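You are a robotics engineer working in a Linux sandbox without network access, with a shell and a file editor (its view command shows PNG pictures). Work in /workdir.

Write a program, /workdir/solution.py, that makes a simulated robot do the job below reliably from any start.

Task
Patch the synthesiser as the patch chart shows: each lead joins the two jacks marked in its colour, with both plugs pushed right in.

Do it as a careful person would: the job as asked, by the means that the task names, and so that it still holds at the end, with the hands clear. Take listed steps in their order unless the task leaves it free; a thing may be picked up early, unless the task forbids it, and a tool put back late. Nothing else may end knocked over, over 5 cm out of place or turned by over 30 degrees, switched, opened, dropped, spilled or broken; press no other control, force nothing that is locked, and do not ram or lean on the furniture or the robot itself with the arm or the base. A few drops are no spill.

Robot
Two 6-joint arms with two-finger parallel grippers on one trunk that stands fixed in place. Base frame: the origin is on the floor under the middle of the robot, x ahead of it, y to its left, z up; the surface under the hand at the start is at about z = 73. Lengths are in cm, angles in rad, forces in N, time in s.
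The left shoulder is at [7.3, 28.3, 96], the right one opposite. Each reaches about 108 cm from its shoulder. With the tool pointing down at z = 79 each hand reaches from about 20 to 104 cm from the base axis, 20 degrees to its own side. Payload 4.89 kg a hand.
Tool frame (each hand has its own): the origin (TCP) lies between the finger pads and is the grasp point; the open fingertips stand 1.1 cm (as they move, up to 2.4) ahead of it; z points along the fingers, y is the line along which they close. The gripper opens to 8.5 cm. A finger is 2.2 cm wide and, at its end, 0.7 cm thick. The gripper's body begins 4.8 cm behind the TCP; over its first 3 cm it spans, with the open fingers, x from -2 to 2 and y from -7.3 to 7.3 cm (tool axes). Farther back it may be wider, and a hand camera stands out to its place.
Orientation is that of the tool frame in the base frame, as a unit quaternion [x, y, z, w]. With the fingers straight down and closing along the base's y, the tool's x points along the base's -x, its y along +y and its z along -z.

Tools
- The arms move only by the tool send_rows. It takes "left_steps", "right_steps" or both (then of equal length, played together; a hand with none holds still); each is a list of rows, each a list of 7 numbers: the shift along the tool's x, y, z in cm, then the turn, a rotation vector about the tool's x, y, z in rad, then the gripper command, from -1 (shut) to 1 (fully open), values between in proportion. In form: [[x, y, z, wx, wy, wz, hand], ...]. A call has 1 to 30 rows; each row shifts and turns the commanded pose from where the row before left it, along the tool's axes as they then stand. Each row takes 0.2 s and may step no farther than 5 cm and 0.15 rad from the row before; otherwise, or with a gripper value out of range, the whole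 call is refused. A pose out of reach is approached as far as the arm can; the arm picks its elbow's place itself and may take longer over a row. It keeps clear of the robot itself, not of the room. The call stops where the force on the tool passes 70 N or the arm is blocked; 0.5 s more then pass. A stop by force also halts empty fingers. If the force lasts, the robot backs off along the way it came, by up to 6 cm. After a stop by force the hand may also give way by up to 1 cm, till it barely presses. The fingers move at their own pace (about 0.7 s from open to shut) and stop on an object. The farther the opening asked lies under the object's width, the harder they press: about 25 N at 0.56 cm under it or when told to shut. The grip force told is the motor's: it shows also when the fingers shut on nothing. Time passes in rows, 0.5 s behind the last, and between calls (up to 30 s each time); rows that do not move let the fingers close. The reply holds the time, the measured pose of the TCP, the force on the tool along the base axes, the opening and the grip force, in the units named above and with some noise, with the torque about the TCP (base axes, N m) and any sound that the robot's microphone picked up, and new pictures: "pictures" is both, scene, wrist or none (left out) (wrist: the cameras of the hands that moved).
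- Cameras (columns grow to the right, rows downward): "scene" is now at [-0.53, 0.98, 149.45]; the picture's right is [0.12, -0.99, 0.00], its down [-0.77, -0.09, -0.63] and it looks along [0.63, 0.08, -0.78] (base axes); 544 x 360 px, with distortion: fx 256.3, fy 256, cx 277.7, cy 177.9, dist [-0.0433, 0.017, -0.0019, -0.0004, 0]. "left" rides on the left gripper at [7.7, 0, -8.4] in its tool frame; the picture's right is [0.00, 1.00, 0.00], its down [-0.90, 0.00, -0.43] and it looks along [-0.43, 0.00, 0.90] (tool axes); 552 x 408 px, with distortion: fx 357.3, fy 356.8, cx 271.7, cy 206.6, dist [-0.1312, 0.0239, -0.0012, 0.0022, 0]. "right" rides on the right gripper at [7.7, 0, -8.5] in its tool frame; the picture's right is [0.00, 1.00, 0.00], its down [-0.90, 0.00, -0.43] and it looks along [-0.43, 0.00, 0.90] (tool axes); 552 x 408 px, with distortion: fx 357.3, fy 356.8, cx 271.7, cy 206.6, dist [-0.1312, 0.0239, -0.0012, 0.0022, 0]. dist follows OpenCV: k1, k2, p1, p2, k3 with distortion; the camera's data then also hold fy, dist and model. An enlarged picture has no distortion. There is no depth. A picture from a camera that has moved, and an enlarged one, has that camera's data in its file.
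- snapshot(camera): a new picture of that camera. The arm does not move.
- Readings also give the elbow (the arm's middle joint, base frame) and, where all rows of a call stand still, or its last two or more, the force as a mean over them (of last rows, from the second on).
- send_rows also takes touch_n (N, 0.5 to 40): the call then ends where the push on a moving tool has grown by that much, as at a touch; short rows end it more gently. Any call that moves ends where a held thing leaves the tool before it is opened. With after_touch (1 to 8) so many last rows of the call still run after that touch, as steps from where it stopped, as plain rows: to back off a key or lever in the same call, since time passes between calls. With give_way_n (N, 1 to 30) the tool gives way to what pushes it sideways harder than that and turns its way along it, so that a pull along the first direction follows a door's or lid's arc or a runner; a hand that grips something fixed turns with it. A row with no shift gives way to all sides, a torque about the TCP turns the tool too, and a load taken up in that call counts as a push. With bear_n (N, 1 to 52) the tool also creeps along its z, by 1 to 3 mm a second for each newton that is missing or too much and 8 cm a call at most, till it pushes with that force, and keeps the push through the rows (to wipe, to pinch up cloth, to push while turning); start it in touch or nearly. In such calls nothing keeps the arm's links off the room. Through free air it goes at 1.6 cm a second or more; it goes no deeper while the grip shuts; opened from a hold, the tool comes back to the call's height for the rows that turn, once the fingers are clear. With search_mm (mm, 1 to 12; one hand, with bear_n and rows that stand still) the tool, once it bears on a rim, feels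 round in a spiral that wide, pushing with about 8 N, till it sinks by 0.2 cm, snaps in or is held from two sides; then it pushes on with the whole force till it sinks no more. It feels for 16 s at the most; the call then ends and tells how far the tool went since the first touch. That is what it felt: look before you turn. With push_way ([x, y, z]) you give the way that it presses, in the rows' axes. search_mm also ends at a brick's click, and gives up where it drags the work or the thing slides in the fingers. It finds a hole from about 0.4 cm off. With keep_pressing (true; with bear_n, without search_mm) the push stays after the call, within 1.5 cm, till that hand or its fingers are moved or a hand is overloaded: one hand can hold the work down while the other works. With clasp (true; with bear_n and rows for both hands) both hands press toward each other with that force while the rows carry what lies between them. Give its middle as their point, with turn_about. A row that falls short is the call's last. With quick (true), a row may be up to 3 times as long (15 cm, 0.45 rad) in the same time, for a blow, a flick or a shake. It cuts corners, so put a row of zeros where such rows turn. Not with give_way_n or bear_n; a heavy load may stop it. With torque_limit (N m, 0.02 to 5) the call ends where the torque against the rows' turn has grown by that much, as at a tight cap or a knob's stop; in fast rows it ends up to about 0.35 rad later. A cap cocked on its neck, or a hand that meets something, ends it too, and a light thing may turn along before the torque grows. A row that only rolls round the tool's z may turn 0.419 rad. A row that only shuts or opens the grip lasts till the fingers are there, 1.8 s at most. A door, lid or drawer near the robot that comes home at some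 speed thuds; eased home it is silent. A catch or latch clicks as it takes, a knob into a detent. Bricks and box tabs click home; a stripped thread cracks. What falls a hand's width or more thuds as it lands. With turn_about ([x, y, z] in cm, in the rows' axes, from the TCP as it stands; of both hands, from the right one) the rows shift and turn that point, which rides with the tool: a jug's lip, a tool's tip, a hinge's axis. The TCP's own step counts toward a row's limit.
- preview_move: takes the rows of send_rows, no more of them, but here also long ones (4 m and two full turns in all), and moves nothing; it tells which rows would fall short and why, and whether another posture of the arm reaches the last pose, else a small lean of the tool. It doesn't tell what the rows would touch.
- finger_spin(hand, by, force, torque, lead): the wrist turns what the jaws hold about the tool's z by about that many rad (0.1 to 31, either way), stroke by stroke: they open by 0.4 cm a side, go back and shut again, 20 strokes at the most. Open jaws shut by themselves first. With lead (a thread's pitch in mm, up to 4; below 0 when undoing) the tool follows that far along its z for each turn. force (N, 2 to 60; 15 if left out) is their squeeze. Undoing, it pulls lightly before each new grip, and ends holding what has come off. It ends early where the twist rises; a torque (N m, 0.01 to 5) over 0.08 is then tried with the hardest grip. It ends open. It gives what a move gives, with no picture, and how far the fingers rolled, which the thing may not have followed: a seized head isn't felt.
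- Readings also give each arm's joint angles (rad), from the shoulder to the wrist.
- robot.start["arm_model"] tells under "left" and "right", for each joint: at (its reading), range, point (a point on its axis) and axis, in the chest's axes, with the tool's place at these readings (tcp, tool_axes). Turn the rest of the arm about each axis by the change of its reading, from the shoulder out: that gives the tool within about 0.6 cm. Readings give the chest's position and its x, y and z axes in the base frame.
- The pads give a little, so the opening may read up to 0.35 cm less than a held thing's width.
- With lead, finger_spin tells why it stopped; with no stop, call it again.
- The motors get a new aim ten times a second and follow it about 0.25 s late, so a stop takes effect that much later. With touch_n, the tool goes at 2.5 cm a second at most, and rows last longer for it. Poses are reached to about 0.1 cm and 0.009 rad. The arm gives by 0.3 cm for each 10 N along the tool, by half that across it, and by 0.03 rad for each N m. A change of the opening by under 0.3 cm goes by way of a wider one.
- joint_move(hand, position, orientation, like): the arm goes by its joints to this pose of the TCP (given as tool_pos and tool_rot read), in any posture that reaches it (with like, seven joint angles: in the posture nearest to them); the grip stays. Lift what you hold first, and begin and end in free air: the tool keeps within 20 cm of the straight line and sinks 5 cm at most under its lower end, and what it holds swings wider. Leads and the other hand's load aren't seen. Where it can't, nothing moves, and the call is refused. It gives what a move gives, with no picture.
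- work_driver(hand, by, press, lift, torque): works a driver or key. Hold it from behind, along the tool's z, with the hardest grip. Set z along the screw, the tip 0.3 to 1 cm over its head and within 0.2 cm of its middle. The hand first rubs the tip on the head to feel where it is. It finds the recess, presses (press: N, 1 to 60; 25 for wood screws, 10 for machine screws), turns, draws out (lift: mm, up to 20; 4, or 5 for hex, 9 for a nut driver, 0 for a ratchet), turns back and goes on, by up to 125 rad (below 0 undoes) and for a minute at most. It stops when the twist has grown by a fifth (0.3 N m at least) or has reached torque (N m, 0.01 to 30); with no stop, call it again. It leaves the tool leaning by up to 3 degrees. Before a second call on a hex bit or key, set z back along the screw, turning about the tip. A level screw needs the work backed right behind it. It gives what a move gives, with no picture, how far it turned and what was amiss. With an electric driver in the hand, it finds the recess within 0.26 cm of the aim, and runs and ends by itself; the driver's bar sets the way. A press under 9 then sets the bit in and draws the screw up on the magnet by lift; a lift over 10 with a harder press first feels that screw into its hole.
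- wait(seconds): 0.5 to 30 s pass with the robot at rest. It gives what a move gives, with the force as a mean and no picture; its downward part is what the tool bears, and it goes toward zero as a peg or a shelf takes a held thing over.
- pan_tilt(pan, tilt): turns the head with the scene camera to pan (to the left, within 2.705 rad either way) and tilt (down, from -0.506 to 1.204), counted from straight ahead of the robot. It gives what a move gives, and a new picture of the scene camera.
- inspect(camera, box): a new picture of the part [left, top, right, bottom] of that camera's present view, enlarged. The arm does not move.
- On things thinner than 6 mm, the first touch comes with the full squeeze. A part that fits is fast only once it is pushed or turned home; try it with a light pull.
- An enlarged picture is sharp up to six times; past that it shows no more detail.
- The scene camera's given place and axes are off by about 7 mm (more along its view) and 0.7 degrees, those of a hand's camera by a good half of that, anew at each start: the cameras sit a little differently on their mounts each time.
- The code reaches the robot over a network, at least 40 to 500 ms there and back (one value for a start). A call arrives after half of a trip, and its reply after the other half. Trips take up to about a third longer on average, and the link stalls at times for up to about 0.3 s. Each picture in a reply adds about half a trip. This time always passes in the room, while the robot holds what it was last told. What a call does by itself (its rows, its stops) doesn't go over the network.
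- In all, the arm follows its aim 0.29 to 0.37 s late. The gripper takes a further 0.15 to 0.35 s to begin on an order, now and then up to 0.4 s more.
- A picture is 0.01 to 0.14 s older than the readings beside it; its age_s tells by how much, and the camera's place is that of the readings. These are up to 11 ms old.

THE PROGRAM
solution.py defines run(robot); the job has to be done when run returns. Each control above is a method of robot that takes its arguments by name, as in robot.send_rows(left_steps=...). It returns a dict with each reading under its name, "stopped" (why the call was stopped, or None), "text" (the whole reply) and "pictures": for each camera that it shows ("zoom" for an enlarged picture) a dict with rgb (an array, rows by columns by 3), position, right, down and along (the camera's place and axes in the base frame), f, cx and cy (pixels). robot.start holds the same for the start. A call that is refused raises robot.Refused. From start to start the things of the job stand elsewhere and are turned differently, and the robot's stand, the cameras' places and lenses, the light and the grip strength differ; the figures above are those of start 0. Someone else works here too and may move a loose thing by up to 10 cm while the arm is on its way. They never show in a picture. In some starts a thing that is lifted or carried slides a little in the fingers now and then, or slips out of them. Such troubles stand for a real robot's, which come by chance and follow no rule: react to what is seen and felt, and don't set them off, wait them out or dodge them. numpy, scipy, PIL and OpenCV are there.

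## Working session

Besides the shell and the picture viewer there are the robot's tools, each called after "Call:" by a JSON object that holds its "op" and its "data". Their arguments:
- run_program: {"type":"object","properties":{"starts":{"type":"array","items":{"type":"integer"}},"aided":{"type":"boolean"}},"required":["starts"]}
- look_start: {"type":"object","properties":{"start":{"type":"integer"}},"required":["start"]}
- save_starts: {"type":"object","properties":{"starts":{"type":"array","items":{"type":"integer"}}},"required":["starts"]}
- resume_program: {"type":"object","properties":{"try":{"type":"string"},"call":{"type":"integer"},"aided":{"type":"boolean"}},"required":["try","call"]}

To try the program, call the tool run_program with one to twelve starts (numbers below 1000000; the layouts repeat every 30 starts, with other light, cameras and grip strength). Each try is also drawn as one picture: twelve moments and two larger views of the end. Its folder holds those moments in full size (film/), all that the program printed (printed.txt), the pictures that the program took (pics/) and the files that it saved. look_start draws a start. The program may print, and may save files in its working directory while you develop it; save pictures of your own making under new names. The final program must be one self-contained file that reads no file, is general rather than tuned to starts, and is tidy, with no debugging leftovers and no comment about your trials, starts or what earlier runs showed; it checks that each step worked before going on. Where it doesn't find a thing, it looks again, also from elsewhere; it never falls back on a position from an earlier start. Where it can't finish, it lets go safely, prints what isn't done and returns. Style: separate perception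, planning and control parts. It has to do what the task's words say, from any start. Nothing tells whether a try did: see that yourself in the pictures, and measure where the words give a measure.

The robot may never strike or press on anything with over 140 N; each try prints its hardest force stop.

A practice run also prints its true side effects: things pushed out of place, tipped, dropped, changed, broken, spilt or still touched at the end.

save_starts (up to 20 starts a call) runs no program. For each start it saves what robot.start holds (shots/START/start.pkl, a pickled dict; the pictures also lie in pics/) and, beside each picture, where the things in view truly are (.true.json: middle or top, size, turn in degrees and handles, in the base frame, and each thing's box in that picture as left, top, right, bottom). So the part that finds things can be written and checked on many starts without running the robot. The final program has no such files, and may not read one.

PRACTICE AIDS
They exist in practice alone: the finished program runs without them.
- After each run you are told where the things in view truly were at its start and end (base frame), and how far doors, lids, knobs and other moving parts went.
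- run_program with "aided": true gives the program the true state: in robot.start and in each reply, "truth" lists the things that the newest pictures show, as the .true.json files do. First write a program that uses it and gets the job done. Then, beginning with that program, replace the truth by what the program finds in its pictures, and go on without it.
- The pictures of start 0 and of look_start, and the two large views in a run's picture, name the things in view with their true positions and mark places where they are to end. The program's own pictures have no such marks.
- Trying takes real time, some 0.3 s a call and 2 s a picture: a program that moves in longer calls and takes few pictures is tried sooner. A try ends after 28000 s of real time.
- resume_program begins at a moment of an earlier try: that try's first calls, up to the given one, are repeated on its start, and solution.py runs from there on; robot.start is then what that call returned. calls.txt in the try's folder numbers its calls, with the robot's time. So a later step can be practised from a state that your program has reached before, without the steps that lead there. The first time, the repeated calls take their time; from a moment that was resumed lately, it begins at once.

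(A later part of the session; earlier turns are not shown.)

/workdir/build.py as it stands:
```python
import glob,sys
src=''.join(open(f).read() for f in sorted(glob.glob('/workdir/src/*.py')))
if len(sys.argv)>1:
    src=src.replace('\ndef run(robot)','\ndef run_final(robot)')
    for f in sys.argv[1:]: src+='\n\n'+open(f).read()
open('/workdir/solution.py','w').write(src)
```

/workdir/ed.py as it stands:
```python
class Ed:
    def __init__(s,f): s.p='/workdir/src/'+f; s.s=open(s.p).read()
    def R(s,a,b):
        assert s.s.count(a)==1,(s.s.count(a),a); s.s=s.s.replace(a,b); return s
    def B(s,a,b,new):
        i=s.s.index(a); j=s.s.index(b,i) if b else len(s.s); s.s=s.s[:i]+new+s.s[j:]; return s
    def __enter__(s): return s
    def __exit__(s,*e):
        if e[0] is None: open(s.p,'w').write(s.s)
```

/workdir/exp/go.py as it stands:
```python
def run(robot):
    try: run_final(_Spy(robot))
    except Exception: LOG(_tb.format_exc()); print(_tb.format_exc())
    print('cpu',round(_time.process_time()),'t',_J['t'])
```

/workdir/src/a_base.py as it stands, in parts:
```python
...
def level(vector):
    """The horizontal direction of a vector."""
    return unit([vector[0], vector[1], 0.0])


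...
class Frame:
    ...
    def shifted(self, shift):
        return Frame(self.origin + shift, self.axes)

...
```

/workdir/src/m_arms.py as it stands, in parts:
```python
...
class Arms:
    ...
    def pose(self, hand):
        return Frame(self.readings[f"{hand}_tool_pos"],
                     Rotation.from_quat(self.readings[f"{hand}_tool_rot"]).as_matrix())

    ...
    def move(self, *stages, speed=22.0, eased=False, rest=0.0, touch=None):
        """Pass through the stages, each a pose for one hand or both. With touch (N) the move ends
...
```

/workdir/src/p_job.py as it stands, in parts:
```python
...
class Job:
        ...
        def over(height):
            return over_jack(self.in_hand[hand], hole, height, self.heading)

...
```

View /workdir/v/m.png

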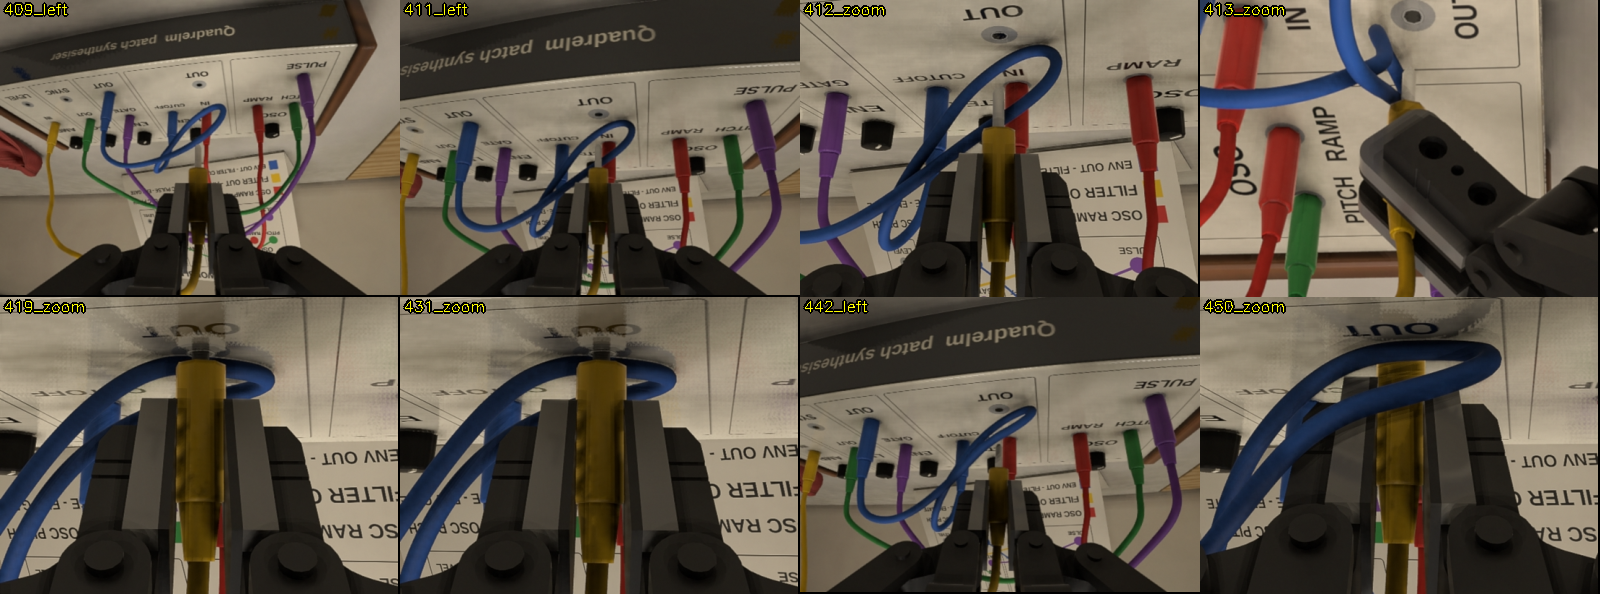

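```bash
cd /workdir && python3 - <<'E'
from ed import Ed
with Ed('p_job.py') as e:
    e.R("""        self.arms.move({hand: over(1.0)}, {hand: over(0.35)}, speed=3.0)
        self.arms.settle""","""        self.arms.move({hand: over(1.0)}, {hand: over(0.35)}, speed=3.0)
        if self.troubles:
            self.arms.move(*({hand: pose} for pose in brushing(over(0.35))), speed=3.0)
        self.arms.settle""")
with Ed('g_plan.py') as e:
    e.R("""def plugging_heading(""",'''def brushing(pose):
    """The poses by which a pin, low over its jack, pushes aside a cable that may lie there."""
    return [pose.shifted(distance * level(pose.axes[:, 2])) for distance in (1.5, -1.0, 0.0)]


def plugging_heading(''')
E
python3 build.py exp/trace.py exp/go.py
```

```text
(no output)
```

Call:
{"op": "run_program", "data": {"starts": [34,37,38,40,42,43,45,46,50,51,52,53], "aided": true}}

```text
start 34: the program ran to its end; ended at 714 s after 386 calls; force stops 0; side effects: none; picture: runs/025_start34/film.png
truly, at the start (base frame, cm): red patch lead middle [89.5, 21.6, 73.2]; red patch plug middle [73.3, 24.2, 73.5], turned 84.0 degrees; red patch plug middle [105.7, 19.0, 73.5], turned -108.0 degrees; yellow patch lead middle [82.0, 12.3, 73.2]; yellow patch plug middle [65.7, 10.3, 73.5], turned -85.0 degrees; yellow patch plug middle [98.2, 14.4, 73.5], turned 99.0 degrees; blue patch lead middle [79.1, -11.3, 73.2]; blue patch plug middle [62.8, -9.4, 73.5], turned 86.0 degrees; blue patch plug middle [95.4, -13.3, 73.5], turned -150.0 degrees; green patch lead middle [78.2, -20.3, 73.2]; green patch plug middle [61.9, -21.9, 73.5], turned 97.0 degrees; green patch plug middle [94.5, -18.8, 73.5], turned -87.0 degrees; purple patch lead middle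 [82.1, -29.6, 73.2]; purple patch plug middle [65.9, -31.8, 73.5], turned -85.0 degrees; purple patch plug middle [98.4, -27.3, 73.5], turned 100.0 degrees; synthesiser amplifier knob middle [86.3, -13.1, 78.7], turned to 0.0 degrees (shut 0.0, open 280.0)
truly, at the end (base frame, cm): red patch lead middle [83.1, 6.4, 87.0]; red patch plug middle [79.6, 8.4, 79.1], turned -94.0 degrees; red patch plug middle [80.2, 3.6, 79.1], turned -76.0 degrees; yellow patch lead middle [79.7, -4.8, 86.7]; yellow patch plug middle [82.1, -13.5, 79.1], turned 121.0 degrees; yellow patch plug middle [75.8, 3.1, 79.1], turned 92.0 degrees; blue patch lead middle [80.2, -3.5, 87.8]; blue patch plug middle [80.5, 0.2, 79.1], turned -94.0 degrees; blue patch plug middle [76.7, -4.9, 79.1], turned -81.0 degrees; green patch lead middle [82.1, 1.8, 85.6]; green patch plug middle [81.6, -8.9, 79.1], turned 115.0 degrees; green patch plug middle [79.2, 11.7, 79.1], turned 80.0 degrees; purple patch lead middle [79.8, 4.2, 86.6]; purple patch plug middle [81.1, -4.4, 79.1], turned 114.0 degrees; purple patch plug middle [74.9, 11.3, 79.1], turned 83.0 degrees
truly, parts that move: synthesiser amplifier knob turns from 0 (shut) to 280 (open) degrees: 0 at the start, 0 to 0 on the way, 0 at the end; synthesiser oscillator knob turns from 0 (shut) to 280 (open) degrees: 0 at the start, 0 to 0 on the way, 0 at the end; synthesiser modulator knob turns from 0 (shut) to 280 (open) degrees: 140 at the start, 140 to 140 on the way, 140 at the end; synthesiser filter knob turns from 0 (shut) to 280 (open) degrees: 140 at the start, 140 to 140 on the way, 140 at the end; synthesiser envelope knob turns from 0 (shut) to 280 (open) degrees: 0 at the start, 0 to 0 on the way, 0 at the end
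108s search left
232s search left
370s search left
508s search left
533s search right
662s search right
687s search left
714s cpu 82 t 714.2

start 37: the program ran to its end; ended at 745 s after 363 calls; force stops 0; side effects: none; picture: runs/025_start37/film.png
truly, at the start (base frame, cm): red patch lead middle [70.4, 35.4, 73.2]; red patch plug middle [54.0, 35.1, 73.5], turned 94.0 degrees; red patch plug middle [86.8, 35.6, 73.5], turned -98.0 degrees; yellow patch lead middle [72.1, 27.4, 73.2]; yellow patch plug middle [55.9, 29.6, 73.5], turned -101.0 degrees; yellow patch plug middle [88.4, 25.2, 73.5], turned 84.0 degrees; blue patch lead middle [69.2, -16.9, 73.3]; blue patch plug middle [54.3, -10.5, 73.5], turned -104.0 degrees; blue patch plug middle [83.2, -25.5, 73.5], turned 59.0 degrees; green patch lead middle [70.3, -16.1, 73.2]; green patch plug middle [53.9, -16.6, 73.5], turned 92.0 degrees; green patch plug middle [86.6, -14.7, 73.5], turned -86.0 degrees; purple patch lead middle [83.4, -19.2, 73.3]; purple patch plug middle [67.6, -23.4, 73.5], turned -80.0 degrees; purple patch plug middle [98.7, -13.3, 73.5], turned 111.0 degrees; synthesiser amplifier knob middle [73.8, -4.4, 78.7], turned to 0.0 degrees (shut 0.0, open 280.0)
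truly, at the end (base frame, cm): red patch lead middle [74.8, 15.0, 87.1]; red patch plug middle [72.1, 18.0, 79.1], turned -105.0 degrees; red patch plug middle [71.5, 13.2, 79.1], turned -95.0 degrees; yellow patch lead middle [69.7, 4.9, 86.7]; yellow patch plug middle [67.1, 13.7, 79.1], turned -104.0 degrees; yellow patch plug middle [69.5, -3.9, 79.1], turned -87.0 degrees; blue patch lead middle [71.3, 7.1, 87.1]; blue patch plug middle [66.2, 5.8, 79.1], turned -65.0 degrees; blue patch plug middle [71.1, 9.9, 79.1], turned -120.0 degrees; green patch lead middle [72.8, 11.1, 85.7]; green patch plug middle [70.1, 0.7, 79.1], turned 102.0 degrees; green patch plug middle [72.4, 21.4, 79.1], turned 64.0 degrees; purple patch lead middle [72.2, 13.9, 86.2]; purple patch plug middle [70.6, 5.3, 79.1], turned -8.0 degrees; purple patch plug middle [68.1, 21.9, 79.1], turned -179.0 degrees; extra long block middle [76.8, 53.5, 78.2], turned -95.0 degrees
truly, parts that move: synthesiser amplifier knob turns from 0 (shut) to 280 (open) degrees: 0 at the start, 0 to 0 on the way, 0 at the end; synthesiser oscillator knob turns from 0 (shut) to 280 (open) degrees: 0 at the start, 0 to 0 on the way, 0 at the end; synthesiser modulator knob turns from 0 (shut) to 280 (open) degrees: 140 at the start, 140 to 140 on the way, 140 at the end; synthesiser envelope knob turns from 0 (shut) to 280 (open) degrees: 0 at the start, 0 to 0 on the way, 0 at the end; synthesiser filter knob turns from 0 (shut) to 280 (open) degrees: 140 at the start, 140 to 140 on the way, 140 at the end
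119s search left
264s search left
294s search right
432s search left
544s search left
570s search right
682s search right
711s search left
744s cpu 81 t 744.5

start 38: the program ran to its end; ended at 638 s after 359 calls; force stops 0; side effects: none; picture: runs/025_start38/film.png
truly, at the start (base frame, cm): red patch lead middle [68.4, 29.5, 73.2]; red patch plug middle [52.0, 29.2, 73.5], turned 94.0 degrees; red patch plug middle [84.8, 29.8, 73.5], turned -98.0 degrees; yellow patch lead middle [63.0, 16.4, 73.2]; yellow patch plug middle [46.9, 13.8, 73.5], turned -83.0 degrees; yellow patch plug middle [79.1, 19.5, 73.5], turned 102.0 degrees; blue patch lead middle [68.7, -17.3, 73.2]; blue patch plug middle [52.4, -18.6, 73.5], turned 97.0 degrees; blue patch plug middle [85.1, -16.1, 73.5], turned -133.0 degrees; green patch lead middle [64.8, -20.8, 73.2]; green patch plug middle [48.4, -21.6, 73.5], turned 94.0 degrees; green patch plug middle [81.1, -20.2, 73.5], turned -90.0 degrees; purple patch lead middle [66.3, -28.2, 73.2]; purple patch plug middle [50.0, -26.1, 73.5], turned -100.0 degrees; purple patch plug middle [82.6, -30.2, 73.5], turned 84.0 degrees; synthesiser amplifier knob middle [63.4, -8.9, 78.7], turned to 0.0 degrees (shut 0.0, open 280.0)
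truly, at the end (base frame, cm): red patch lead middle [63.0, 10.8, 87.0]; red patch plug middle [59.9, 13.3, 79.1], turned -103.0 degrees; red patch plug middle [59.7, 8.5, 79.1], turned -86.0 degrees; yellow patch lead middle [58.3, 0.2, 86.7]; yellow patch plug middle [59.1, -8.7, 79.1], turned 104.0 degrees; yellow patch plug middle [55.3, 8.7, 79.1], turned 85.0 degrees; blue patch lead middle [59.2, -0.9, 85.3]; blue patch plug middle [59.6, 5.1, 79.1], turned 77.0 degrees; blue patch plug middle [55.0, 0.6, 79.1], turned 137.0 degrees; green patch lead middle [61.3, 6.5, 85.6]; green patch plug middle [59.3, -4.1, 79.1], turned 113.0 degrees; green patch plug middle [60.0, 16.7, 79.1], turned 69.0 degrees; purple patch lead middle [60.1, 9.2, 86.2]; purple patch plug middle [59.5, 0.5, 79.1], turned 105.0 degrees; purple patch plug middle [55.6, 16.8, 79.1], turned 79.0 degrees; extra long block middle [71.8, 48.5, 78.2], turned -95.0 degrees
truly, parts that move: synthesiser amplifier knob turns from 0 (shut) to 280 (open) degrees: 0 at the start, 0 to 0 on the way, 0 at the end; synthesiser oscillator knob turns from 0 (shut) to 280 (open) degrees: 0 at the start, 0 to 0 on the way, 0 at the end; synthesiser modulator knob turns from 0 (shut) to 280 (open) degrees: 140 at the start, 140 to 140 on the way, 140 at the end; synthesiser envelope knob turns from 0 (shut) to 280 (open) degrees: 0 at the start, 0 to 0 on the way, 0 at the end; synthesiser filter knob turns from 0 (shut) to 280 (open) degrees: 140 at the start, 140 to 140 on the way, 140 at the end
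100s search left
215s search left
348s search left
449s search left
610s search left
638s cpu 82 t 638.2

start 40: the program ran to its end; ended at 665 s after 364 calls; force stops 0; side effects: none; picture: runs/025_start40/film.png
truly, at the start (base frame, cm): red patch lead middle [76.1, 23.0, 73.3]; red patch plug middle [60.1, 26.6, 73.5], turned 64.0 degrees; red patch plug middle [92.2, 19.9, 73.5], turned -101.0 degrees; yellow patch lead middle [68.5, 25.4, 73.2]; yellow patch plug middle [52.1, 25.3, 73.5], turned -94.0 degrees; yellow patch plug middle [84.8, 25.7, 73.5], turned 92.0 degrees; blue patch lead middle [63.4, -16.6, 73.2]; blue patch plug middle [47.1, -15.2, 73.5], turned 88.0 degrees; blue patch plug middle [79.7, -18.1, 73.5], turned -143.0 degrees; green patch lead middle [64.6, -23.7, 73.4]; green patch plug middle [48.8, -21.9, 73.5], turned 97.0 degrees; green patch plug middle [78.2, -31.9, 73.5], turned -131.0 degrees; purple patch lead middle [70.0, -26.7, 73.2]; purple patch plug middle [53.9, -29.4, 73.5], turned -89.0 degrees; purple patch plug middle [86.1, -23.5, 73.5], turned 98.0 degrees; extra long block middle [71.8, 48.5, 78.2], turned -95.0 degrees
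truly, at the end (base frame, cm): red patch lead middle [61.4, 13.5, 86.1]; red patch plug middle [60.9, 7.3, 79.1], turned -60.0 degrees; red patch plug middle [60.2, 12.0, 79.1], turned -147.0 degrees; yellow patch lead middle [61.6, -1.1, 86.5]; yellow patch plug middle [56.5, 6.6, 79.1], turned -87.0 degrees; yellow patch plug middle [63.4, -9.7, 79.1], turned -75.0 degrees; blue patch lead middle [62.3, 0.5, 86.9]; blue patch plug middle [57.7, -1.3, 79.1], turned 118.0 degrees; blue patch plug middle [61.4, 3.9, 79.1], turned 94.0 degrees; green patch lead middle [62.7, 5.6, 85.6]; green patch plug middle [62.8, -5.2, 79.1], turned 163.0 degrees; green patch plug middle [59.6, 15.4, 79.1], turned 40.0 degrees; purple patch lead middle [61.2, 8.2, 86.1]; purple patch plug middle [62.1, -0.6, 79.1], turned 117.0 degrees; purple patch plug middle [55.3, 14.7, 79.1], turned 87.0 degrees; extra long block middle [71.8, 48.5, 78.2], turned -95.0 degrees
truly, parts that move: synthesiser amplifier knob turns from 0 (shut) to 280 (open) degrees: 0 at the start, 0 to 0 on the way, 0 at the end; synthesiser oscillator knob turns from 0 (shut) to 280 (open) degrees: 0 at the start, 0 to 0 on the way, 0 at the end; synthesiser modulator knob turns from 0 (shut) to 280 (open) degrees: 140 at the start, 140 to 140 on the way, 140 at the end; synthesiser envelope knob turns from 0 (shut) to 280 (open) degrees: 0 at the start, 0 to 0 on the way, 0 at the end; synthesiser filter knob turns from 0 (shut) to 280 (open) degrees: 140 at the start, 140 to 140 on the way, 140 at the end
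109s search left
235s search left
508s search right
610s search right
636s search left
665s cpu 80 t 665.3

start 42: the program ran to its end; ended at 751 s after 406 calls; force stops 0; side effects: none; picture: runs/025_start42/film.png
truly, at the start (base frame, cm): red patch lead middle [59.2, 18.5, 73.2]; red patch plug middle [42.8, 19.3, 73.5], turned 90.0 degrees; red patch plug middle [75.6, 17.7, 73.5], turned -102.0 degrees; yellow patch lead middle [60.2, 14.3, 73.2]; yellow patch plug middle [43.8, 14.0, 73.5], turned -93.0 degrees; yellow patch plug middle [76.5, 14.7, 73.5], turned 93.0 degrees; blue patch lead middle [72.0, -29.5, 73.2]; blue patch plug middle [55.6, -28.8, 73.5], turned 90.0 degrees; blue patch plug middle [88.4, -30.3, 73.5], turned -140.0 degrees; green patch lead middle [57.5, -29.9, 73.2]; green patch plug middle [41.2, -29.1, 73.5], turned 88.0 degrees; green patch plug middle [73.9, -30.8, 73.5], turned -96.0 degrees; purple patch lead middle [60.2, -36.5, 73.2]; purple patch plug middle [44.2, -33.0, 73.5], turned -106.0 degrees; purple patch plug middle [76.2, -40.1, 73.5], turned 79.0 degrees; synthesiser amplifier knob middle [63.0, -20.5, 78.7], turned to 0.0 degrees (shut 0.0, open 280.0)
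truly, at the end (base frame, cm): red patch lead middle [66.6, -1.7, 86.5]; red patch plug middle [63.0, -2.8, 79.1], turned 165.0 degrees; red patch plug middle [64.3, 1.9, 79.1], turned -146.0 degrees; yellow patch lead middle [60.3, -10.9, 86.5]; yellow patch plug middle [58.8, -1.7, 79.1], turned -124.0 degrees; yellow patch plug middle [58.8, -19.4, 79.1], turned -83.0 degrees; blue patch lead middle [60.4, -11.8, 85.4]; blue patch plug middle [62.2, -6.0, 79.1], turned -97.0 degrees; blue patch plug middle [56.8, -9.4, 79.1], turned -66.0 degrees; green patch lead middle [64.3, -5.1, 85.5]; green patch plug middle [60.0, -15.0, 79.1], turned 94.0 degrees; green patch plug middle [65.1, 5.2, 79.1], turned 64.0 degrees; purple patch lead middle [63.9, -2.0, 85.9]; purple patch plug middle [61.1, -10.5, 79.1], turned 91.0 degrees; purple patch plug middle [60.8, 6.3, 79.1], turned 67.0 degrees; extra long block middle [66.8, 38.5, 78.2], turned -95.0 degrees
truly, parts that move: synthesiser amplifier knob turns from 0 (shut) to 280 (open) degrees: 0 at the start, 0 to 0 on the way, 0 at the end; synthesiser oscillator knob turns from 0 (shut) to 280 (open) degrees: 0 at the start, 0 to 0 on the way, 0 at the end; synthesiser modulator knob turns from 0 (shut) to 280 (open) degrees: 140 at the start, 140 to 140 on the way, 140 at the end; synthesiser filter knob turns from 0 (shut) to 280 (open) degrees: 140 at the start, 140 to 140 on the way, 140 at the end; synthesiser envelope knob turns from 0 (shut) to 280 (open) degrees: 0 at the start, 0 to 0 on the way, 0 at the end
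115s search left
138s red lead: the plug has slid in the fingers
196s search left
222s search right
450s search right
721s search left
751s cpu 90 t 750.8

start 43: the program ran to its end; ended at 694 s after 392 calls; force stops 0; side effects: none; picture: runs/025_start43/film.png
truly, at the start (base frame, cm): red patch lead middle [64.4, 18.3, 73.2]; red patch plug middle [48.1, 19.0, 73.5], turned 89.0 degrees; red patch plug middle [80.8, 17.5, 73.5], turned -95.0 degrees; yellow patch lead middle [64.6, 24.6, 73.2]; yellow patch plug middle [48.2, 24.5, 73.5], turned -93.0 degrees; yellow patch plug middle [81.0, 24.8, 73.5], turned 92.0 degrees; blue patch lead middle [69.0, -7.7, 73.2]; blue patch plug middle [53.1, -3.9, 73.5], turned 79.0 degrees; blue patch plug middle [85.0, -11.6, 73.5], turned -150.0 degrees; green patch lead middle [72.5, -19.2, 73.2]; green patch plug middle [56.2, -21.2, 73.5], turned 98.0 degrees; green patch plug middle [88.7, -17.4, 73.5], turned -86.0 degrees; purple patch lead middle [64.8, -17.7, 73.2]; purple patch plug middle [48.4, -18.7, 73.5], turned -89.0 degrees; purple patch plug middle [81.1, -16.6, 73.5], turned 95.0 degrees; red t-shirt middle [68.9, -44.7, 74.0]
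truly, at the end (base frame, cm): red patch lead middle [70.3, 8.0, 86.1]; red patch plug middle [66.6, 5.6, 79.1], turned 107.0 degrees; red patch plug middle [66.4, 10.4, 79.1], turned 84.0 degrees; yellow patch lead middle [67.4, -1.8, 85.5]; yellow patch plug middle [67.2, -11.6, 79.1], turned -76.0 degrees; yellow patch plug middle [62.2, 5.4, 79.1], turned -124.0 degrees; blue patch lead middle [66.3, -2.1, 87.4]; blue patch plug middle [66.7, 2.2, 79.1], turned -150.0 degrees; blue patch plug middle [62.5, -2.6, 79.1], turned -128.0 degrees; green patch lead middle [68.5, 3.7, 85.5]; green patch plug middle [67.0, -7.0, 79.1], turned 106.0 degrees; green patch plug middle [66.3, 13.8, 79.1], turned 69.0 degrees; purple patch lead middle [66.8, 6.6, 86.2]; purple patch plug middle [66.9, -2.4, 79.1], turned 116.0 degrees; purple patch plug middle [61.9, 13.6, 79.2], turned 78.0 degrees; extra long block middle [71.8, 48.5, 78.2], turned -95.0 degrees
truly, parts that move: synthesiser amplifier knob turns from 0 (shut) to 280 (open) degrees: 0 at the start, 0 to 0 on the way, 0 at the end; synthesiser modulator knob turns from 0 (shut) to 280 (open) degrees: 140 at the start, 140 to 140 on the way, 140 at the end; synthesiser oscillator knob turns from 0 (shut) to 280 (open) degrees: 0 at the start, 0 to 0 on the way, 0 at the end; synthesiser filter knob turns from 0 (shut) to 280 (open) degrees: 140 at the start, 140 to 140 on the way, 140 at the end; synthesiser envelope knob turns from 0 (shut) to 280 (open) degrees: 0 at the start, 0 to 0 on the way, 0 at the end
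128s search left
247s search left
270s search right
383s search left
531s search left
649s search right
694s cpu 85 t 693.7

start 45: the program ran to its end; ended at 788 s after 413 calls; force stops 0; side effects: none; picture: runs/025_start45/film.png
truly, at the start (base frame, cm): red patch lead middle [78.6, 6.6, 73.2]; red patch plug middle [62.3, 5.1, 73.5], turned 97.0 degrees; red patch plug middle [94.8, 8.4, 73.5], turned -105.0 degrees; yellow patch lead middle [73.1, 11.5, 73.2]; yellow patch plug middle [56.7, 10.1, 73.5], turned -89.0 degrees; yellow patch plug middle [89.4, 12.9, 73.5], turned 97.0 degrees; blue patch lead middle [75.4, -17.9, 73.3]; blue patch plug middle [59.6, -22.2, 73.5], turned -81.0 degrees; blue patch plug middle [91.5, -14.2, 73.5], turned 102.0 degrees; green patch lead middle [74.4, -18.6, 73.3]; green patch plug middle [58.4, -15.6, 73.5], turned 84.0 degrees; green patch plug middle [90.6, -20.4, 73.5], turned -91.0 degrees; purple patch lead middle [75.7, -34.7, 73.2]; purple patch plug middle [59.3, -34.6, 73.5], turned -93.0 degrees; purple patch plug middle [92.1, -34.7, 73.5], turned 91.0 degrees; synthesiser oscillator knob middle [82.7, 3.3, 78.7], turned to 0.0 degrees (shut 0.0, open 280.0)
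truly, at the end (base frame, cm): red patch lead middle [81.5, -1.1, 86.5]; red patch plug middle [77.9, -3.2, 79.1], turned 102.0 degrees; red patch plug middle [78.3, 1.6, 79.1], turned 79.0 degrees; yellow patch lead middle [76.8, -11.6, 86.2]; yellow patch plug middle [73.5, -2.9, 79.1], turned 62.0 degrees; yellow patch plug middle [76.5, -20.3, 79.1], turned 103.0 degrees; blue patch lead middle [76.4, -6.6, 87.1]; blue patch plug middle [77.6, -6.6, 79.1], turned -118.0 degrees; blue patch plug middle [72.9, -10.8, 79.2], turned -87.0 degrees; green patch lead middle [78.9, -5.9, 85.8]; green patch plug middle [78.5, 5.0, 79.1], turned -107.0 degrees; green patch plug middle [76.9, -15.7, 79.1], turned -90.0 degrees; purple patch lead middle [77.6, -2.5, 86.7]; purple patch plug middle [77.3, -11.2, 79.1], turned 100.0 degrees; purple patch plug middle [74.1, 5.3, 79.1], turned 80.0 degrees
truly, parts that move: synthesiser oscillator knob turns from 0 (shut) to 280 (open) degrees: 0 at the start, 0 to 0 on the way, 0 at the end; synthesiser amplifier knob turns from 0 (shut) to 280 (open) degrees: 0 at the start, 0 to 0 on the way, 0 at the end; synthesiser modulator knob turns from 0 (shut) to 280 (open) degrees: 140 at the start, 140 to 140 on the way, 140 at the end; synthesiser envelope knob turns from 0 (shut) to 280 (open) degrees: 0 at the start, 0 to 0 on the way, 0 at the end; synthesiser filter knob turns from 0 (shut) to 280 (open) degrees: 140 at the start, 140 to 140 on the way, 140 at the end
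137s search left
297s search left
444s search left
604s search left
736s search right
760s search left
788s cpu 86 t 788.0

start 46: the program ran to its end; ended at 795 s after 383 calls; force stops 0; side effects: none; picture: runs/025_start46/film.png
truly, at the start (base frame, cm): red patch lead middle [56.5, 33.5, 73.2]; red patch plug middle [40.1, 33.7, 73.5], turned 93.0 degrees; red patch plug middle [72.9, 33.3, 73.5], turned -99.0 degrees; yellow patch lead middle [55.4, 25.1, 73.2]; yellow patch plug middle [39.1, 23.8, 73.5], turned -90.0 degrees; yellow patch plug middle [71.8, 26.5, 73.5], turned 96.0 degrees; blue patch lead middle [54.7, -10.0, 73.2]; blue patch plug middle [38.7, -6.6, 73.5], turned 81.0 degrees; blue patch plug middle [70.7, -13.5, 73.5], turned 122.0 degrees; green patch lead middle [56.3, -16.7, 73.2]; green patch plug middle [39.9, -16.7, 73.5], turned 92.0 degrees; green patch plug middle [72.7, -16.7, 73.5], turned -93.0 degrees; purple patch lead middle [56.1, -22.3, 73.2]; purple patch plug middle [39.7, -22.3, 73.5], turned -93.0 degrees; purple patch plug middle [72.5, -22.3, 73.5], turned 91.0 degrees; synthesiser oscillator knob middle [59.0, 20.2, 78.7], turned to 0.0 degrees (shut 0.0, open 280.0)
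truly, at the end (base frame, cm): red patch lead middle [58.7, 15.9, 86.9]; red patch plug middle [55.0, 18.0, 79.1], turned -88.0 degrees; red patch plug middle [55.7, 13.2, 79.1], turned -83.0 degrees; yellow patch lead middle [55.5, 4.8, 86.8]; yellow patch plug middle [58.1, -3.8, 79.1], turned 121.0 degrees; yellow patch plug middle [51.3, 12.6, 79.1], turned 94.0 degrees; blue patch lead middle [55.8, 8.1, 87.7]; blue patch plug middle [56.2, 9.9, 79.1], turned -123.0 degrees; blue patch plug middle [52.4, 4.7, 79.1], turned -65.0 degrees; green patch lead middle [57.5, 11.5, 85.7]; green patch plug middle [57.5, 0.7, 79.1], turned 123.0 degrees; green patch plug middle [54.5, 21.3, 79.1], turned 80.0 degrees; purple patch lead middle [55.5, 14.1, 86.4]; purple patch plug middle [56.8, 5.3, 79.1], turned 116.0 degrees; purple patch plug middle [50.2, 20.7, 79.1], turned 99.0 degrees; extra long block middle [61.8, 53.5, 78.2], turned -95.0 degrees
truly, parts that move: synthesiser oscillator knob turns from 0 (shut) to 280 (open) degrees: 0 at the start, 0 to 0 on the way, 0 at the end; synthesiser amplifier knob turns from 0 (shut) to 280 (open) degrees: 0 at the start, 0 to 0 on the way, 0 at the end; synthesiser modulator knob turns from 0 (shut) to 280 (open) degrees: 140 at the start, 140 to 140 on the way, 140 at the end; synthesiser filter knob turns from 0 (shut) to 280 (open) degrees: 140 at the start, 140 to 140 on the way, 140 at the end; synthesiser envelope knob turns from 0 (shut) to 280 (open) degrees: 0 at the start, 0 to 0 on the way, 0 at the end
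114s search left
252s search left
413s search left
557s search left
761s search left
795s cpu 84 t 794.6

start 50: the program ran to its end; ended at 720 s after 399 calls; force stops 0; side effects: none; picture: runs/025_start50/film.png
truly, at the start (base frame, cm): red patch lead middle [69.5, 25.1, 73.4]; red patch plug middle [53.5, 21.3, 73.6], turned 93.0 degrees; red patch plug middle [85.5, 28.5, 73.5], turned -79.0 degrees; yellow patch lead middle [54.7, 23.5, 73.2]; yellow patch plug middle [38.3, 24.1, 73.5], turned -98.0 degrees; yellow patch plug middle [71.1, 22.9, 73.5], turned 92.0 degrees; blue patch lead middle [55.6, -7.1, 73.3]; blue patch plug middle [39.4, -4.7, 73.5], turned 87.0 degrees; blue patch plug middle [71.8, -9.5, 73.5], turned 82.0 degrees; green patch lead middle [56.9, -8.6, 73.3]; green patch plug middle [41.3, -13.5, 73.5], turned -73.0 degrees; green patch plug middle [72.6, -3.8, 73.5], turned 106.0 degrees; purple patch lead middle [53.8, -29.7, 73.2]; purple patch plug middle [37.5, -31.8, 73.5], turned -84.0 degrees; purple patch plug middle [70.1, -27.8, 73.5], turned 99.0 degrees; synthesiser oscillator knob middle [62.0, 11.9, 78.7], turned to 0.0 degrees (shut 0.0, open 280.0)
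truly, at the end (base frame, cm): red patch lead middle [57.7, 12.0, 86.1]; red patch plug middle [57.3, 5.8, 79.1], turned -67.0 degrees; red patch plug middle [57.5, 10.6, 79.1], turned -157.0 degrees; yellow patch lead middle [56.6, -1.8, 86.2]; yellow patch plug middle [56.7, -11.4, 79.1], turned -79.0 degrees; yellow patch plug middle [52.9, 5.9, 79.1], turned -138.0 degrees; blue patch lead middle [56.7, 1.6, 87.0]; blue patch plug middle [57.2, 2.4, 79.1], turned -111.0 degrees; blue patch plug middle [52.6, -2.1, 79.1], turned -163.0 degrees; green patch lead middle [55.1, 3.4, 82.9]; green patch plug middle [57.6, 14.0, 79.1], turned -66.0 degrees; green patch plug middle [56.9, -6.8, 79.2], turned -28.0 degrees; purple patch lead middle [56.4, 5.9, 86.0]; purple patch plug middle [57.0, -2.2, 79.1], turned 112.0 degrees; purple patch plug middle [53.2, 14.1, 79.1], turned 73.0 degrees; extra long block middle [61.8, 48.5, 78.2], turned -95.0 degrees
truly, parts that move: synthesiser oscillator knob turns from 0 (shut) to 280 (open) degrees: 0 at the start, 0 to 0 on the way, 0 at the end; synthesiser amplifier knob turns from 0 (shut) to 280 (open) degrees: 0 at the start, 0 to 0 on the way, 0 at the end; synthesiser modulator knob turns from 0 (shut) to 280 (open) degrees: 140 at the start, 140 to 140 on the way, 140 at the end; synthesiser filter knob turns from 0 (shut) to 280 (open) degrees: 140 at the start, 140 to 140 on the way, 140 at the end; synthesiser envelope knob turns from 0 (shut) to 280 (open) degrees: 0 at the start, 0 to 0 on the way, 0 at the end
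385s search right
570s search right
693s search left
720s cpu 87 t 720.3

start 51: the program ran to its end; ended at 684 s after 368 calls; force stops 0; side effects: none; picture: runs/025_start51/film.png
truly, at the start (base frame, cm): red patch lead middle [65.8, 19.2, 73.2]; red patch plug middle [49.4, 20.4, 73.5], turned 89.0 degrees; red patch plug middle [82.1, 18.1, 73.5], turned -103.0 degrees; yellow patch lead middle [70.2, 12.7, 73.2]; yellow patch plug middle [54.0, 15.4, 73.5], turned -103.0 degrees; yellow patch plug middle [86.4, 10.0, 73.5], turned 82.0 degrees; blue patch lead middle [74.9, -31.1, 73.2]; blue patch plug middle [58.5, -30.7, 73.5], turned 91.0 degrees; blue patch plug middle [91.3, -31.6, 73.5], turned -139.0 degrees; green patch lead middle [66.2, -25.9, 73.2]; green patch plug middle [50.0, -28.0, 73.5], turned 99.0 degrees; green patch plug middle [82.5, -23.8, 73.5], turned -85.0 degrees; purple patch lead middle [67.2, -36.8, 73.2]; purple patch plug middle [50.9, -35.0, 73.5], turned -99.0 degrees; purple patch plug middle [83.5, -38.6, 73.5], turned 85.0 degrees; synthesiser oscillator knob middle [60.7, 4.9, 78.7], turned to 0.0 degrees (shut 0.0, open 280.0)
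truly, at the end (base frame, cm): red patch lead middle [60.2, 0.8, 87.2]; red patch plug middle [56.8, 2.5, 79.1], turned -87.0 degrees; red patch plug middle [57.7, -2.3, 79.1], turned -66.0 degrees; yellow patch lead middle [59.4, -10.3, 86.1]; yellow patch plug middle [53.4, -3.1, 79.1], turned -96.0 degrees; yellow patch plug middle [61.0, -19.2, 79.1], turned -69.0 degrees; blue patch lead middle [59.7, -8.7, 86.6]; blue patch plug middle [54.9, -11.0, 79.1], turned 119.0 degrees; blue patch plug middle [58.4, -5.6, 79.1], turned 98.0 degrees; green patch lead middle [59.6, -3.9, 85.7]; green patch plug middle [60.1, -14.6, 79.1], turned 118.0 degrees; green patch plug middle [56.2, 5.8, 79.1], turned 86.0 degrees; purple patch lead middle [58.1, -1.3, 86.0]; purple patch plug middle [59.3, -10.1, 79.1], turned 121.0 degrees; purple patch plug middle [51.9, 5.0, 79.1], turned 87.0 degrees; extra long block middle [71.8, 38.5, 78.2], turned -95.0 degrees
truly, parts that move: synthesiser oscillator knob turns from 0 (shut) to 280 (open) degrees: 0 at the start, 0 to 0 on the way, 0 at the end; synthesiser amplifier knob turns from 0 (shut) to 280 (open) degrees: 0 at the start, 0 to 0 on the way, 0 at the end; synthesiser modulator knob turns from 0 (shut) to 280 (open) degrees: 140 at the start, 140 to 140 on the way, 140 at the end; synthesiser envelope knob turns from 0 (shut) to 280 (open) degrees: 0 at the start, 0 to 0 on the way, 0 at the end; synthesiser filter knob turns from 0 (shut) to 280 (open) degrees: 140 at the start, 140 to 140 on the way, 140 at the end
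106s search left
236s search left
266s search right
398s search left
654s search left
684s cpu 80 t 684.4

start 52: the program ran to its end; ended at 671 s after 356 calls; force stops 0; side effects: none; picture: runs/025_start52/film.png
truly, at the start (base frame, cm): red patch lead middle [60.0, 33.3, 73.2]; red patch plug middle [43.6, 33.6, 73.5], turned 92.0 degrees; red patch plug middle [76.4, 33.0, 73.5], turned -100.0 degrees; yellow patch lead middle [63.0, 29.5, 73.2]; yellow patch plug middle [46.6, 29.5, 73.5], turned -94.0 degrees; yellow patch plug middle [79.4, 29.6, 73.5], turned 92.0 degrees; blue patch lead middle [60.7, -12.7, 73.2]; blue patch plug middle [44.4, -14.0, 73.5], turned 97.0 degrees; blue patch plug middle [77.1, -11.4, 73.5], turned -133.0 degrees; green patch lead middle [61.8, -16.2, 73.2]; green patch plug middle [45.4, -17.0, 73.5], turned 94.0 degrees; green patch plug middle [78.2, -15.5, 73.5], turned -90.0 degrees; purple patch lead middle [74.0, -20.7, 73.2]; purple patch plug middle [58.0, -24.1, 73.5], turned -81.0 degrees; purple patch plug middle [90.1, -17.2, 73.5], turned 104.0 degrees; synthesiser amplifier knob middle [58.8, -5.8, 78.7], turned to 0.0 degrees (shut 0.0, open 280.0)
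truly, at the end (base frame, cm): red patch lead middle [60.2, 18.4, 83.8]; red patch plug middle [57.5, 11.9, 79.1], turned -91.0 degrees; red patch plug middle [58.3, 16.6, 79.1], turned -145.0 degrees; yellow patch lead middle [55.6, 3.6, 86.4]; yellow patch plug middle [53.1, 12.7, 79.1], turned -117.0 degrees; yellow patch plug middle [54.6, -5.1, 79.1], turned -90.0 degrees; blue patch lead middle [56.9, 5.1, 86.8]; blue patch plug middle [51.8, 4.7, 79.1], turned 91.0 degrees; blue patch plug middle [56.9, 8.6, 79.1], turned 74.0 degrees; green patch lead middle [59.1, 9.6, 85.4]; green patch plug middle [55.4, -0.5, 79.1], turned 96.0 degrees; green patch plug middle [58.9, 20.0, 79.1], turned 60.0 degrees; purple patch lead middle [58.2, 12.9, 86.0]; purple patch plug middle [56.1, 4.0, 79.1], turned 100.0 degrees; purple patch plug middle [54.5, 20.7, 79.1], turned 90.0 degrees; extra long block middle [66.8, 53.5, 78.2], turned -95.0 degrees
truly, parts that move: synthesiser amplifier knob turns from 0 (shut) to 280 (open) degrees: 0 at the start, 0 to 0 on the way, 0 at the end; synthesiser oscillator knob turns from 0 (shut) to 280 (open) degrees: 0 at the start, 0 to 0 on the way, 0 at the end; synthesiser modulator knob turns from 0 (shut) to 280 (open) degrees: 140 at the start, 140 to 140 on the way, 140 at the end; synthesiser filter knob turns from 0 (shut) to 280 (open) degrees: 140 at the start, 140 to 140 on the way, 140 at the end; synthesiser envelope knob turns from 0 (shut) to 280 (open) degrees: 0 at the start, 0 to 0 on the way, 0 at the end
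115s search left
242s search left
389s search left
515s search right
641s search left
671s cpu 80 t 671.0

start 53: the program ran to its end; ended at 972 s after 488 calls; force stops 0; side effects: none; picture: runs/025_start53/film.png
truly, at the start (base frame, cm): red patch lead middle [66.0, 30.3, 73.2]; red patch plug middle [49.6, 30.1, 73.5], turned 94.0 degrees; red patch plug middle [82.4, 30.4, 73.5], turned -98.0 degrees; yellow patch lead middle [64.5, 16.4, 73.2]; yellow patch plug middle [48.1, 16.3, 73.5], turned -93.0 degrees; yellow patch plug middle [80.9, 16.5, 73.5], turned 92.0 degrees; blue patch lead middle [68.2, -11.9, 73.2]; blue patch plug middle [51.9, -12.0, 73.5], turned 93.0 degrees; blue patch plug middle [84.6, -11.8, 73.5], turned -170.0 degrees; green patch lead middle [68.0, -16.2, 73.2]; green patch plug middle [51.6, -16.3, 73.5], turned 92.0 degrees; green patch plug middle [84.3, -16.1, 73.5], turned -92.0 degrees; purple patch lead middle [78.7, -25.9, 73.2]; purple patch plug middle [62.3, -26.5, 73.5], turned -91.0 degrees; purple patch plug middle [95.1, -25.3, 73.5], turned 94.0 degrees; extra long block middle [71.8, 48.5, 78.2], turned -95.0 degrees
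truly, at the end (base frame, cm): red patch lead middle [68.4, 12.0, 87.1]; red patch plug middle [65.2, 14.5, 79.1], turned -98.0 degrees; red patch plug middle [65.4, 9.7, 79.1], turned -87.0 degrees; yellow patch lead middle [62.4, -0.2, 86.5]; yellow patch plug middle [66.1, -7.4, 79.1], turned -157.0 degrees; yellow patch plug middle [61.0, 9.5, 79.1], turned 36.0 degrees; blue patch lead middle [63.2, 8.9, 84.3]; blue patch plug middle [61.3, 1.5, 79.1], turned 140.0 degrees; blue patch plug middle [65.6, 6.4, 79.1], turned 29.0 degrees; green patch lead middle [67.0, 7.8, 85.8]; green patch plug middle [65.9, -2.9, 79.1], turned 111.0 degrees; green patch plug middle [65.1, 17.9, 79.1], turned 73.0 degrees; purple patch lead middle [64.9, 10.3, 86.7]; purple patch plug middle [65.8, 1.7, 79.1], turned 110.0 degrees; purple patch plug middle [60.7, 17.8, 79.1], turned 76.0 degrees; extra long block middle [71.8, 48.5, 78.2], turned -95.0 degrees
truly, parts that move: synthesiser amplifier knob turns from 0 (shut) to 280 (open) degrees: 0 at the start, 0 to 0 on the way, 0 at the end; synthesiser oscillator knob turns from 0 (shut) to 280 (open) degrees: 0 at the start, 0 to 0 on the way, 0 at the end; synthesiser modulator knob turns from 0 (shut) to 280 (open) degrees: 140 at the start, 140 to 140 on the way, 140 at the end; synthesiser filter knob turns from 0 (shut) to 280 (open) degrees: 140 at the start, 140 to 140 on the way, 140 at the end; synthesiser envelope knob turns from 0 (shut) to 280 (open) degrees: 0 at the start, 0 to 0 on the way, 0 at the end
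258s search right
388s search left
541s search left
579s blue lead: the plug has slid in the fingers
590s blue lead: no plug of it is in FILTER CUTOFF
601s blue lead: the hanging plug is out of sight
605s blue lead: the right hand fell short of its goal
715s search left
749s blue lead: the pin is not in the jack
765s search right
972s cpu 104 t 972.2
```

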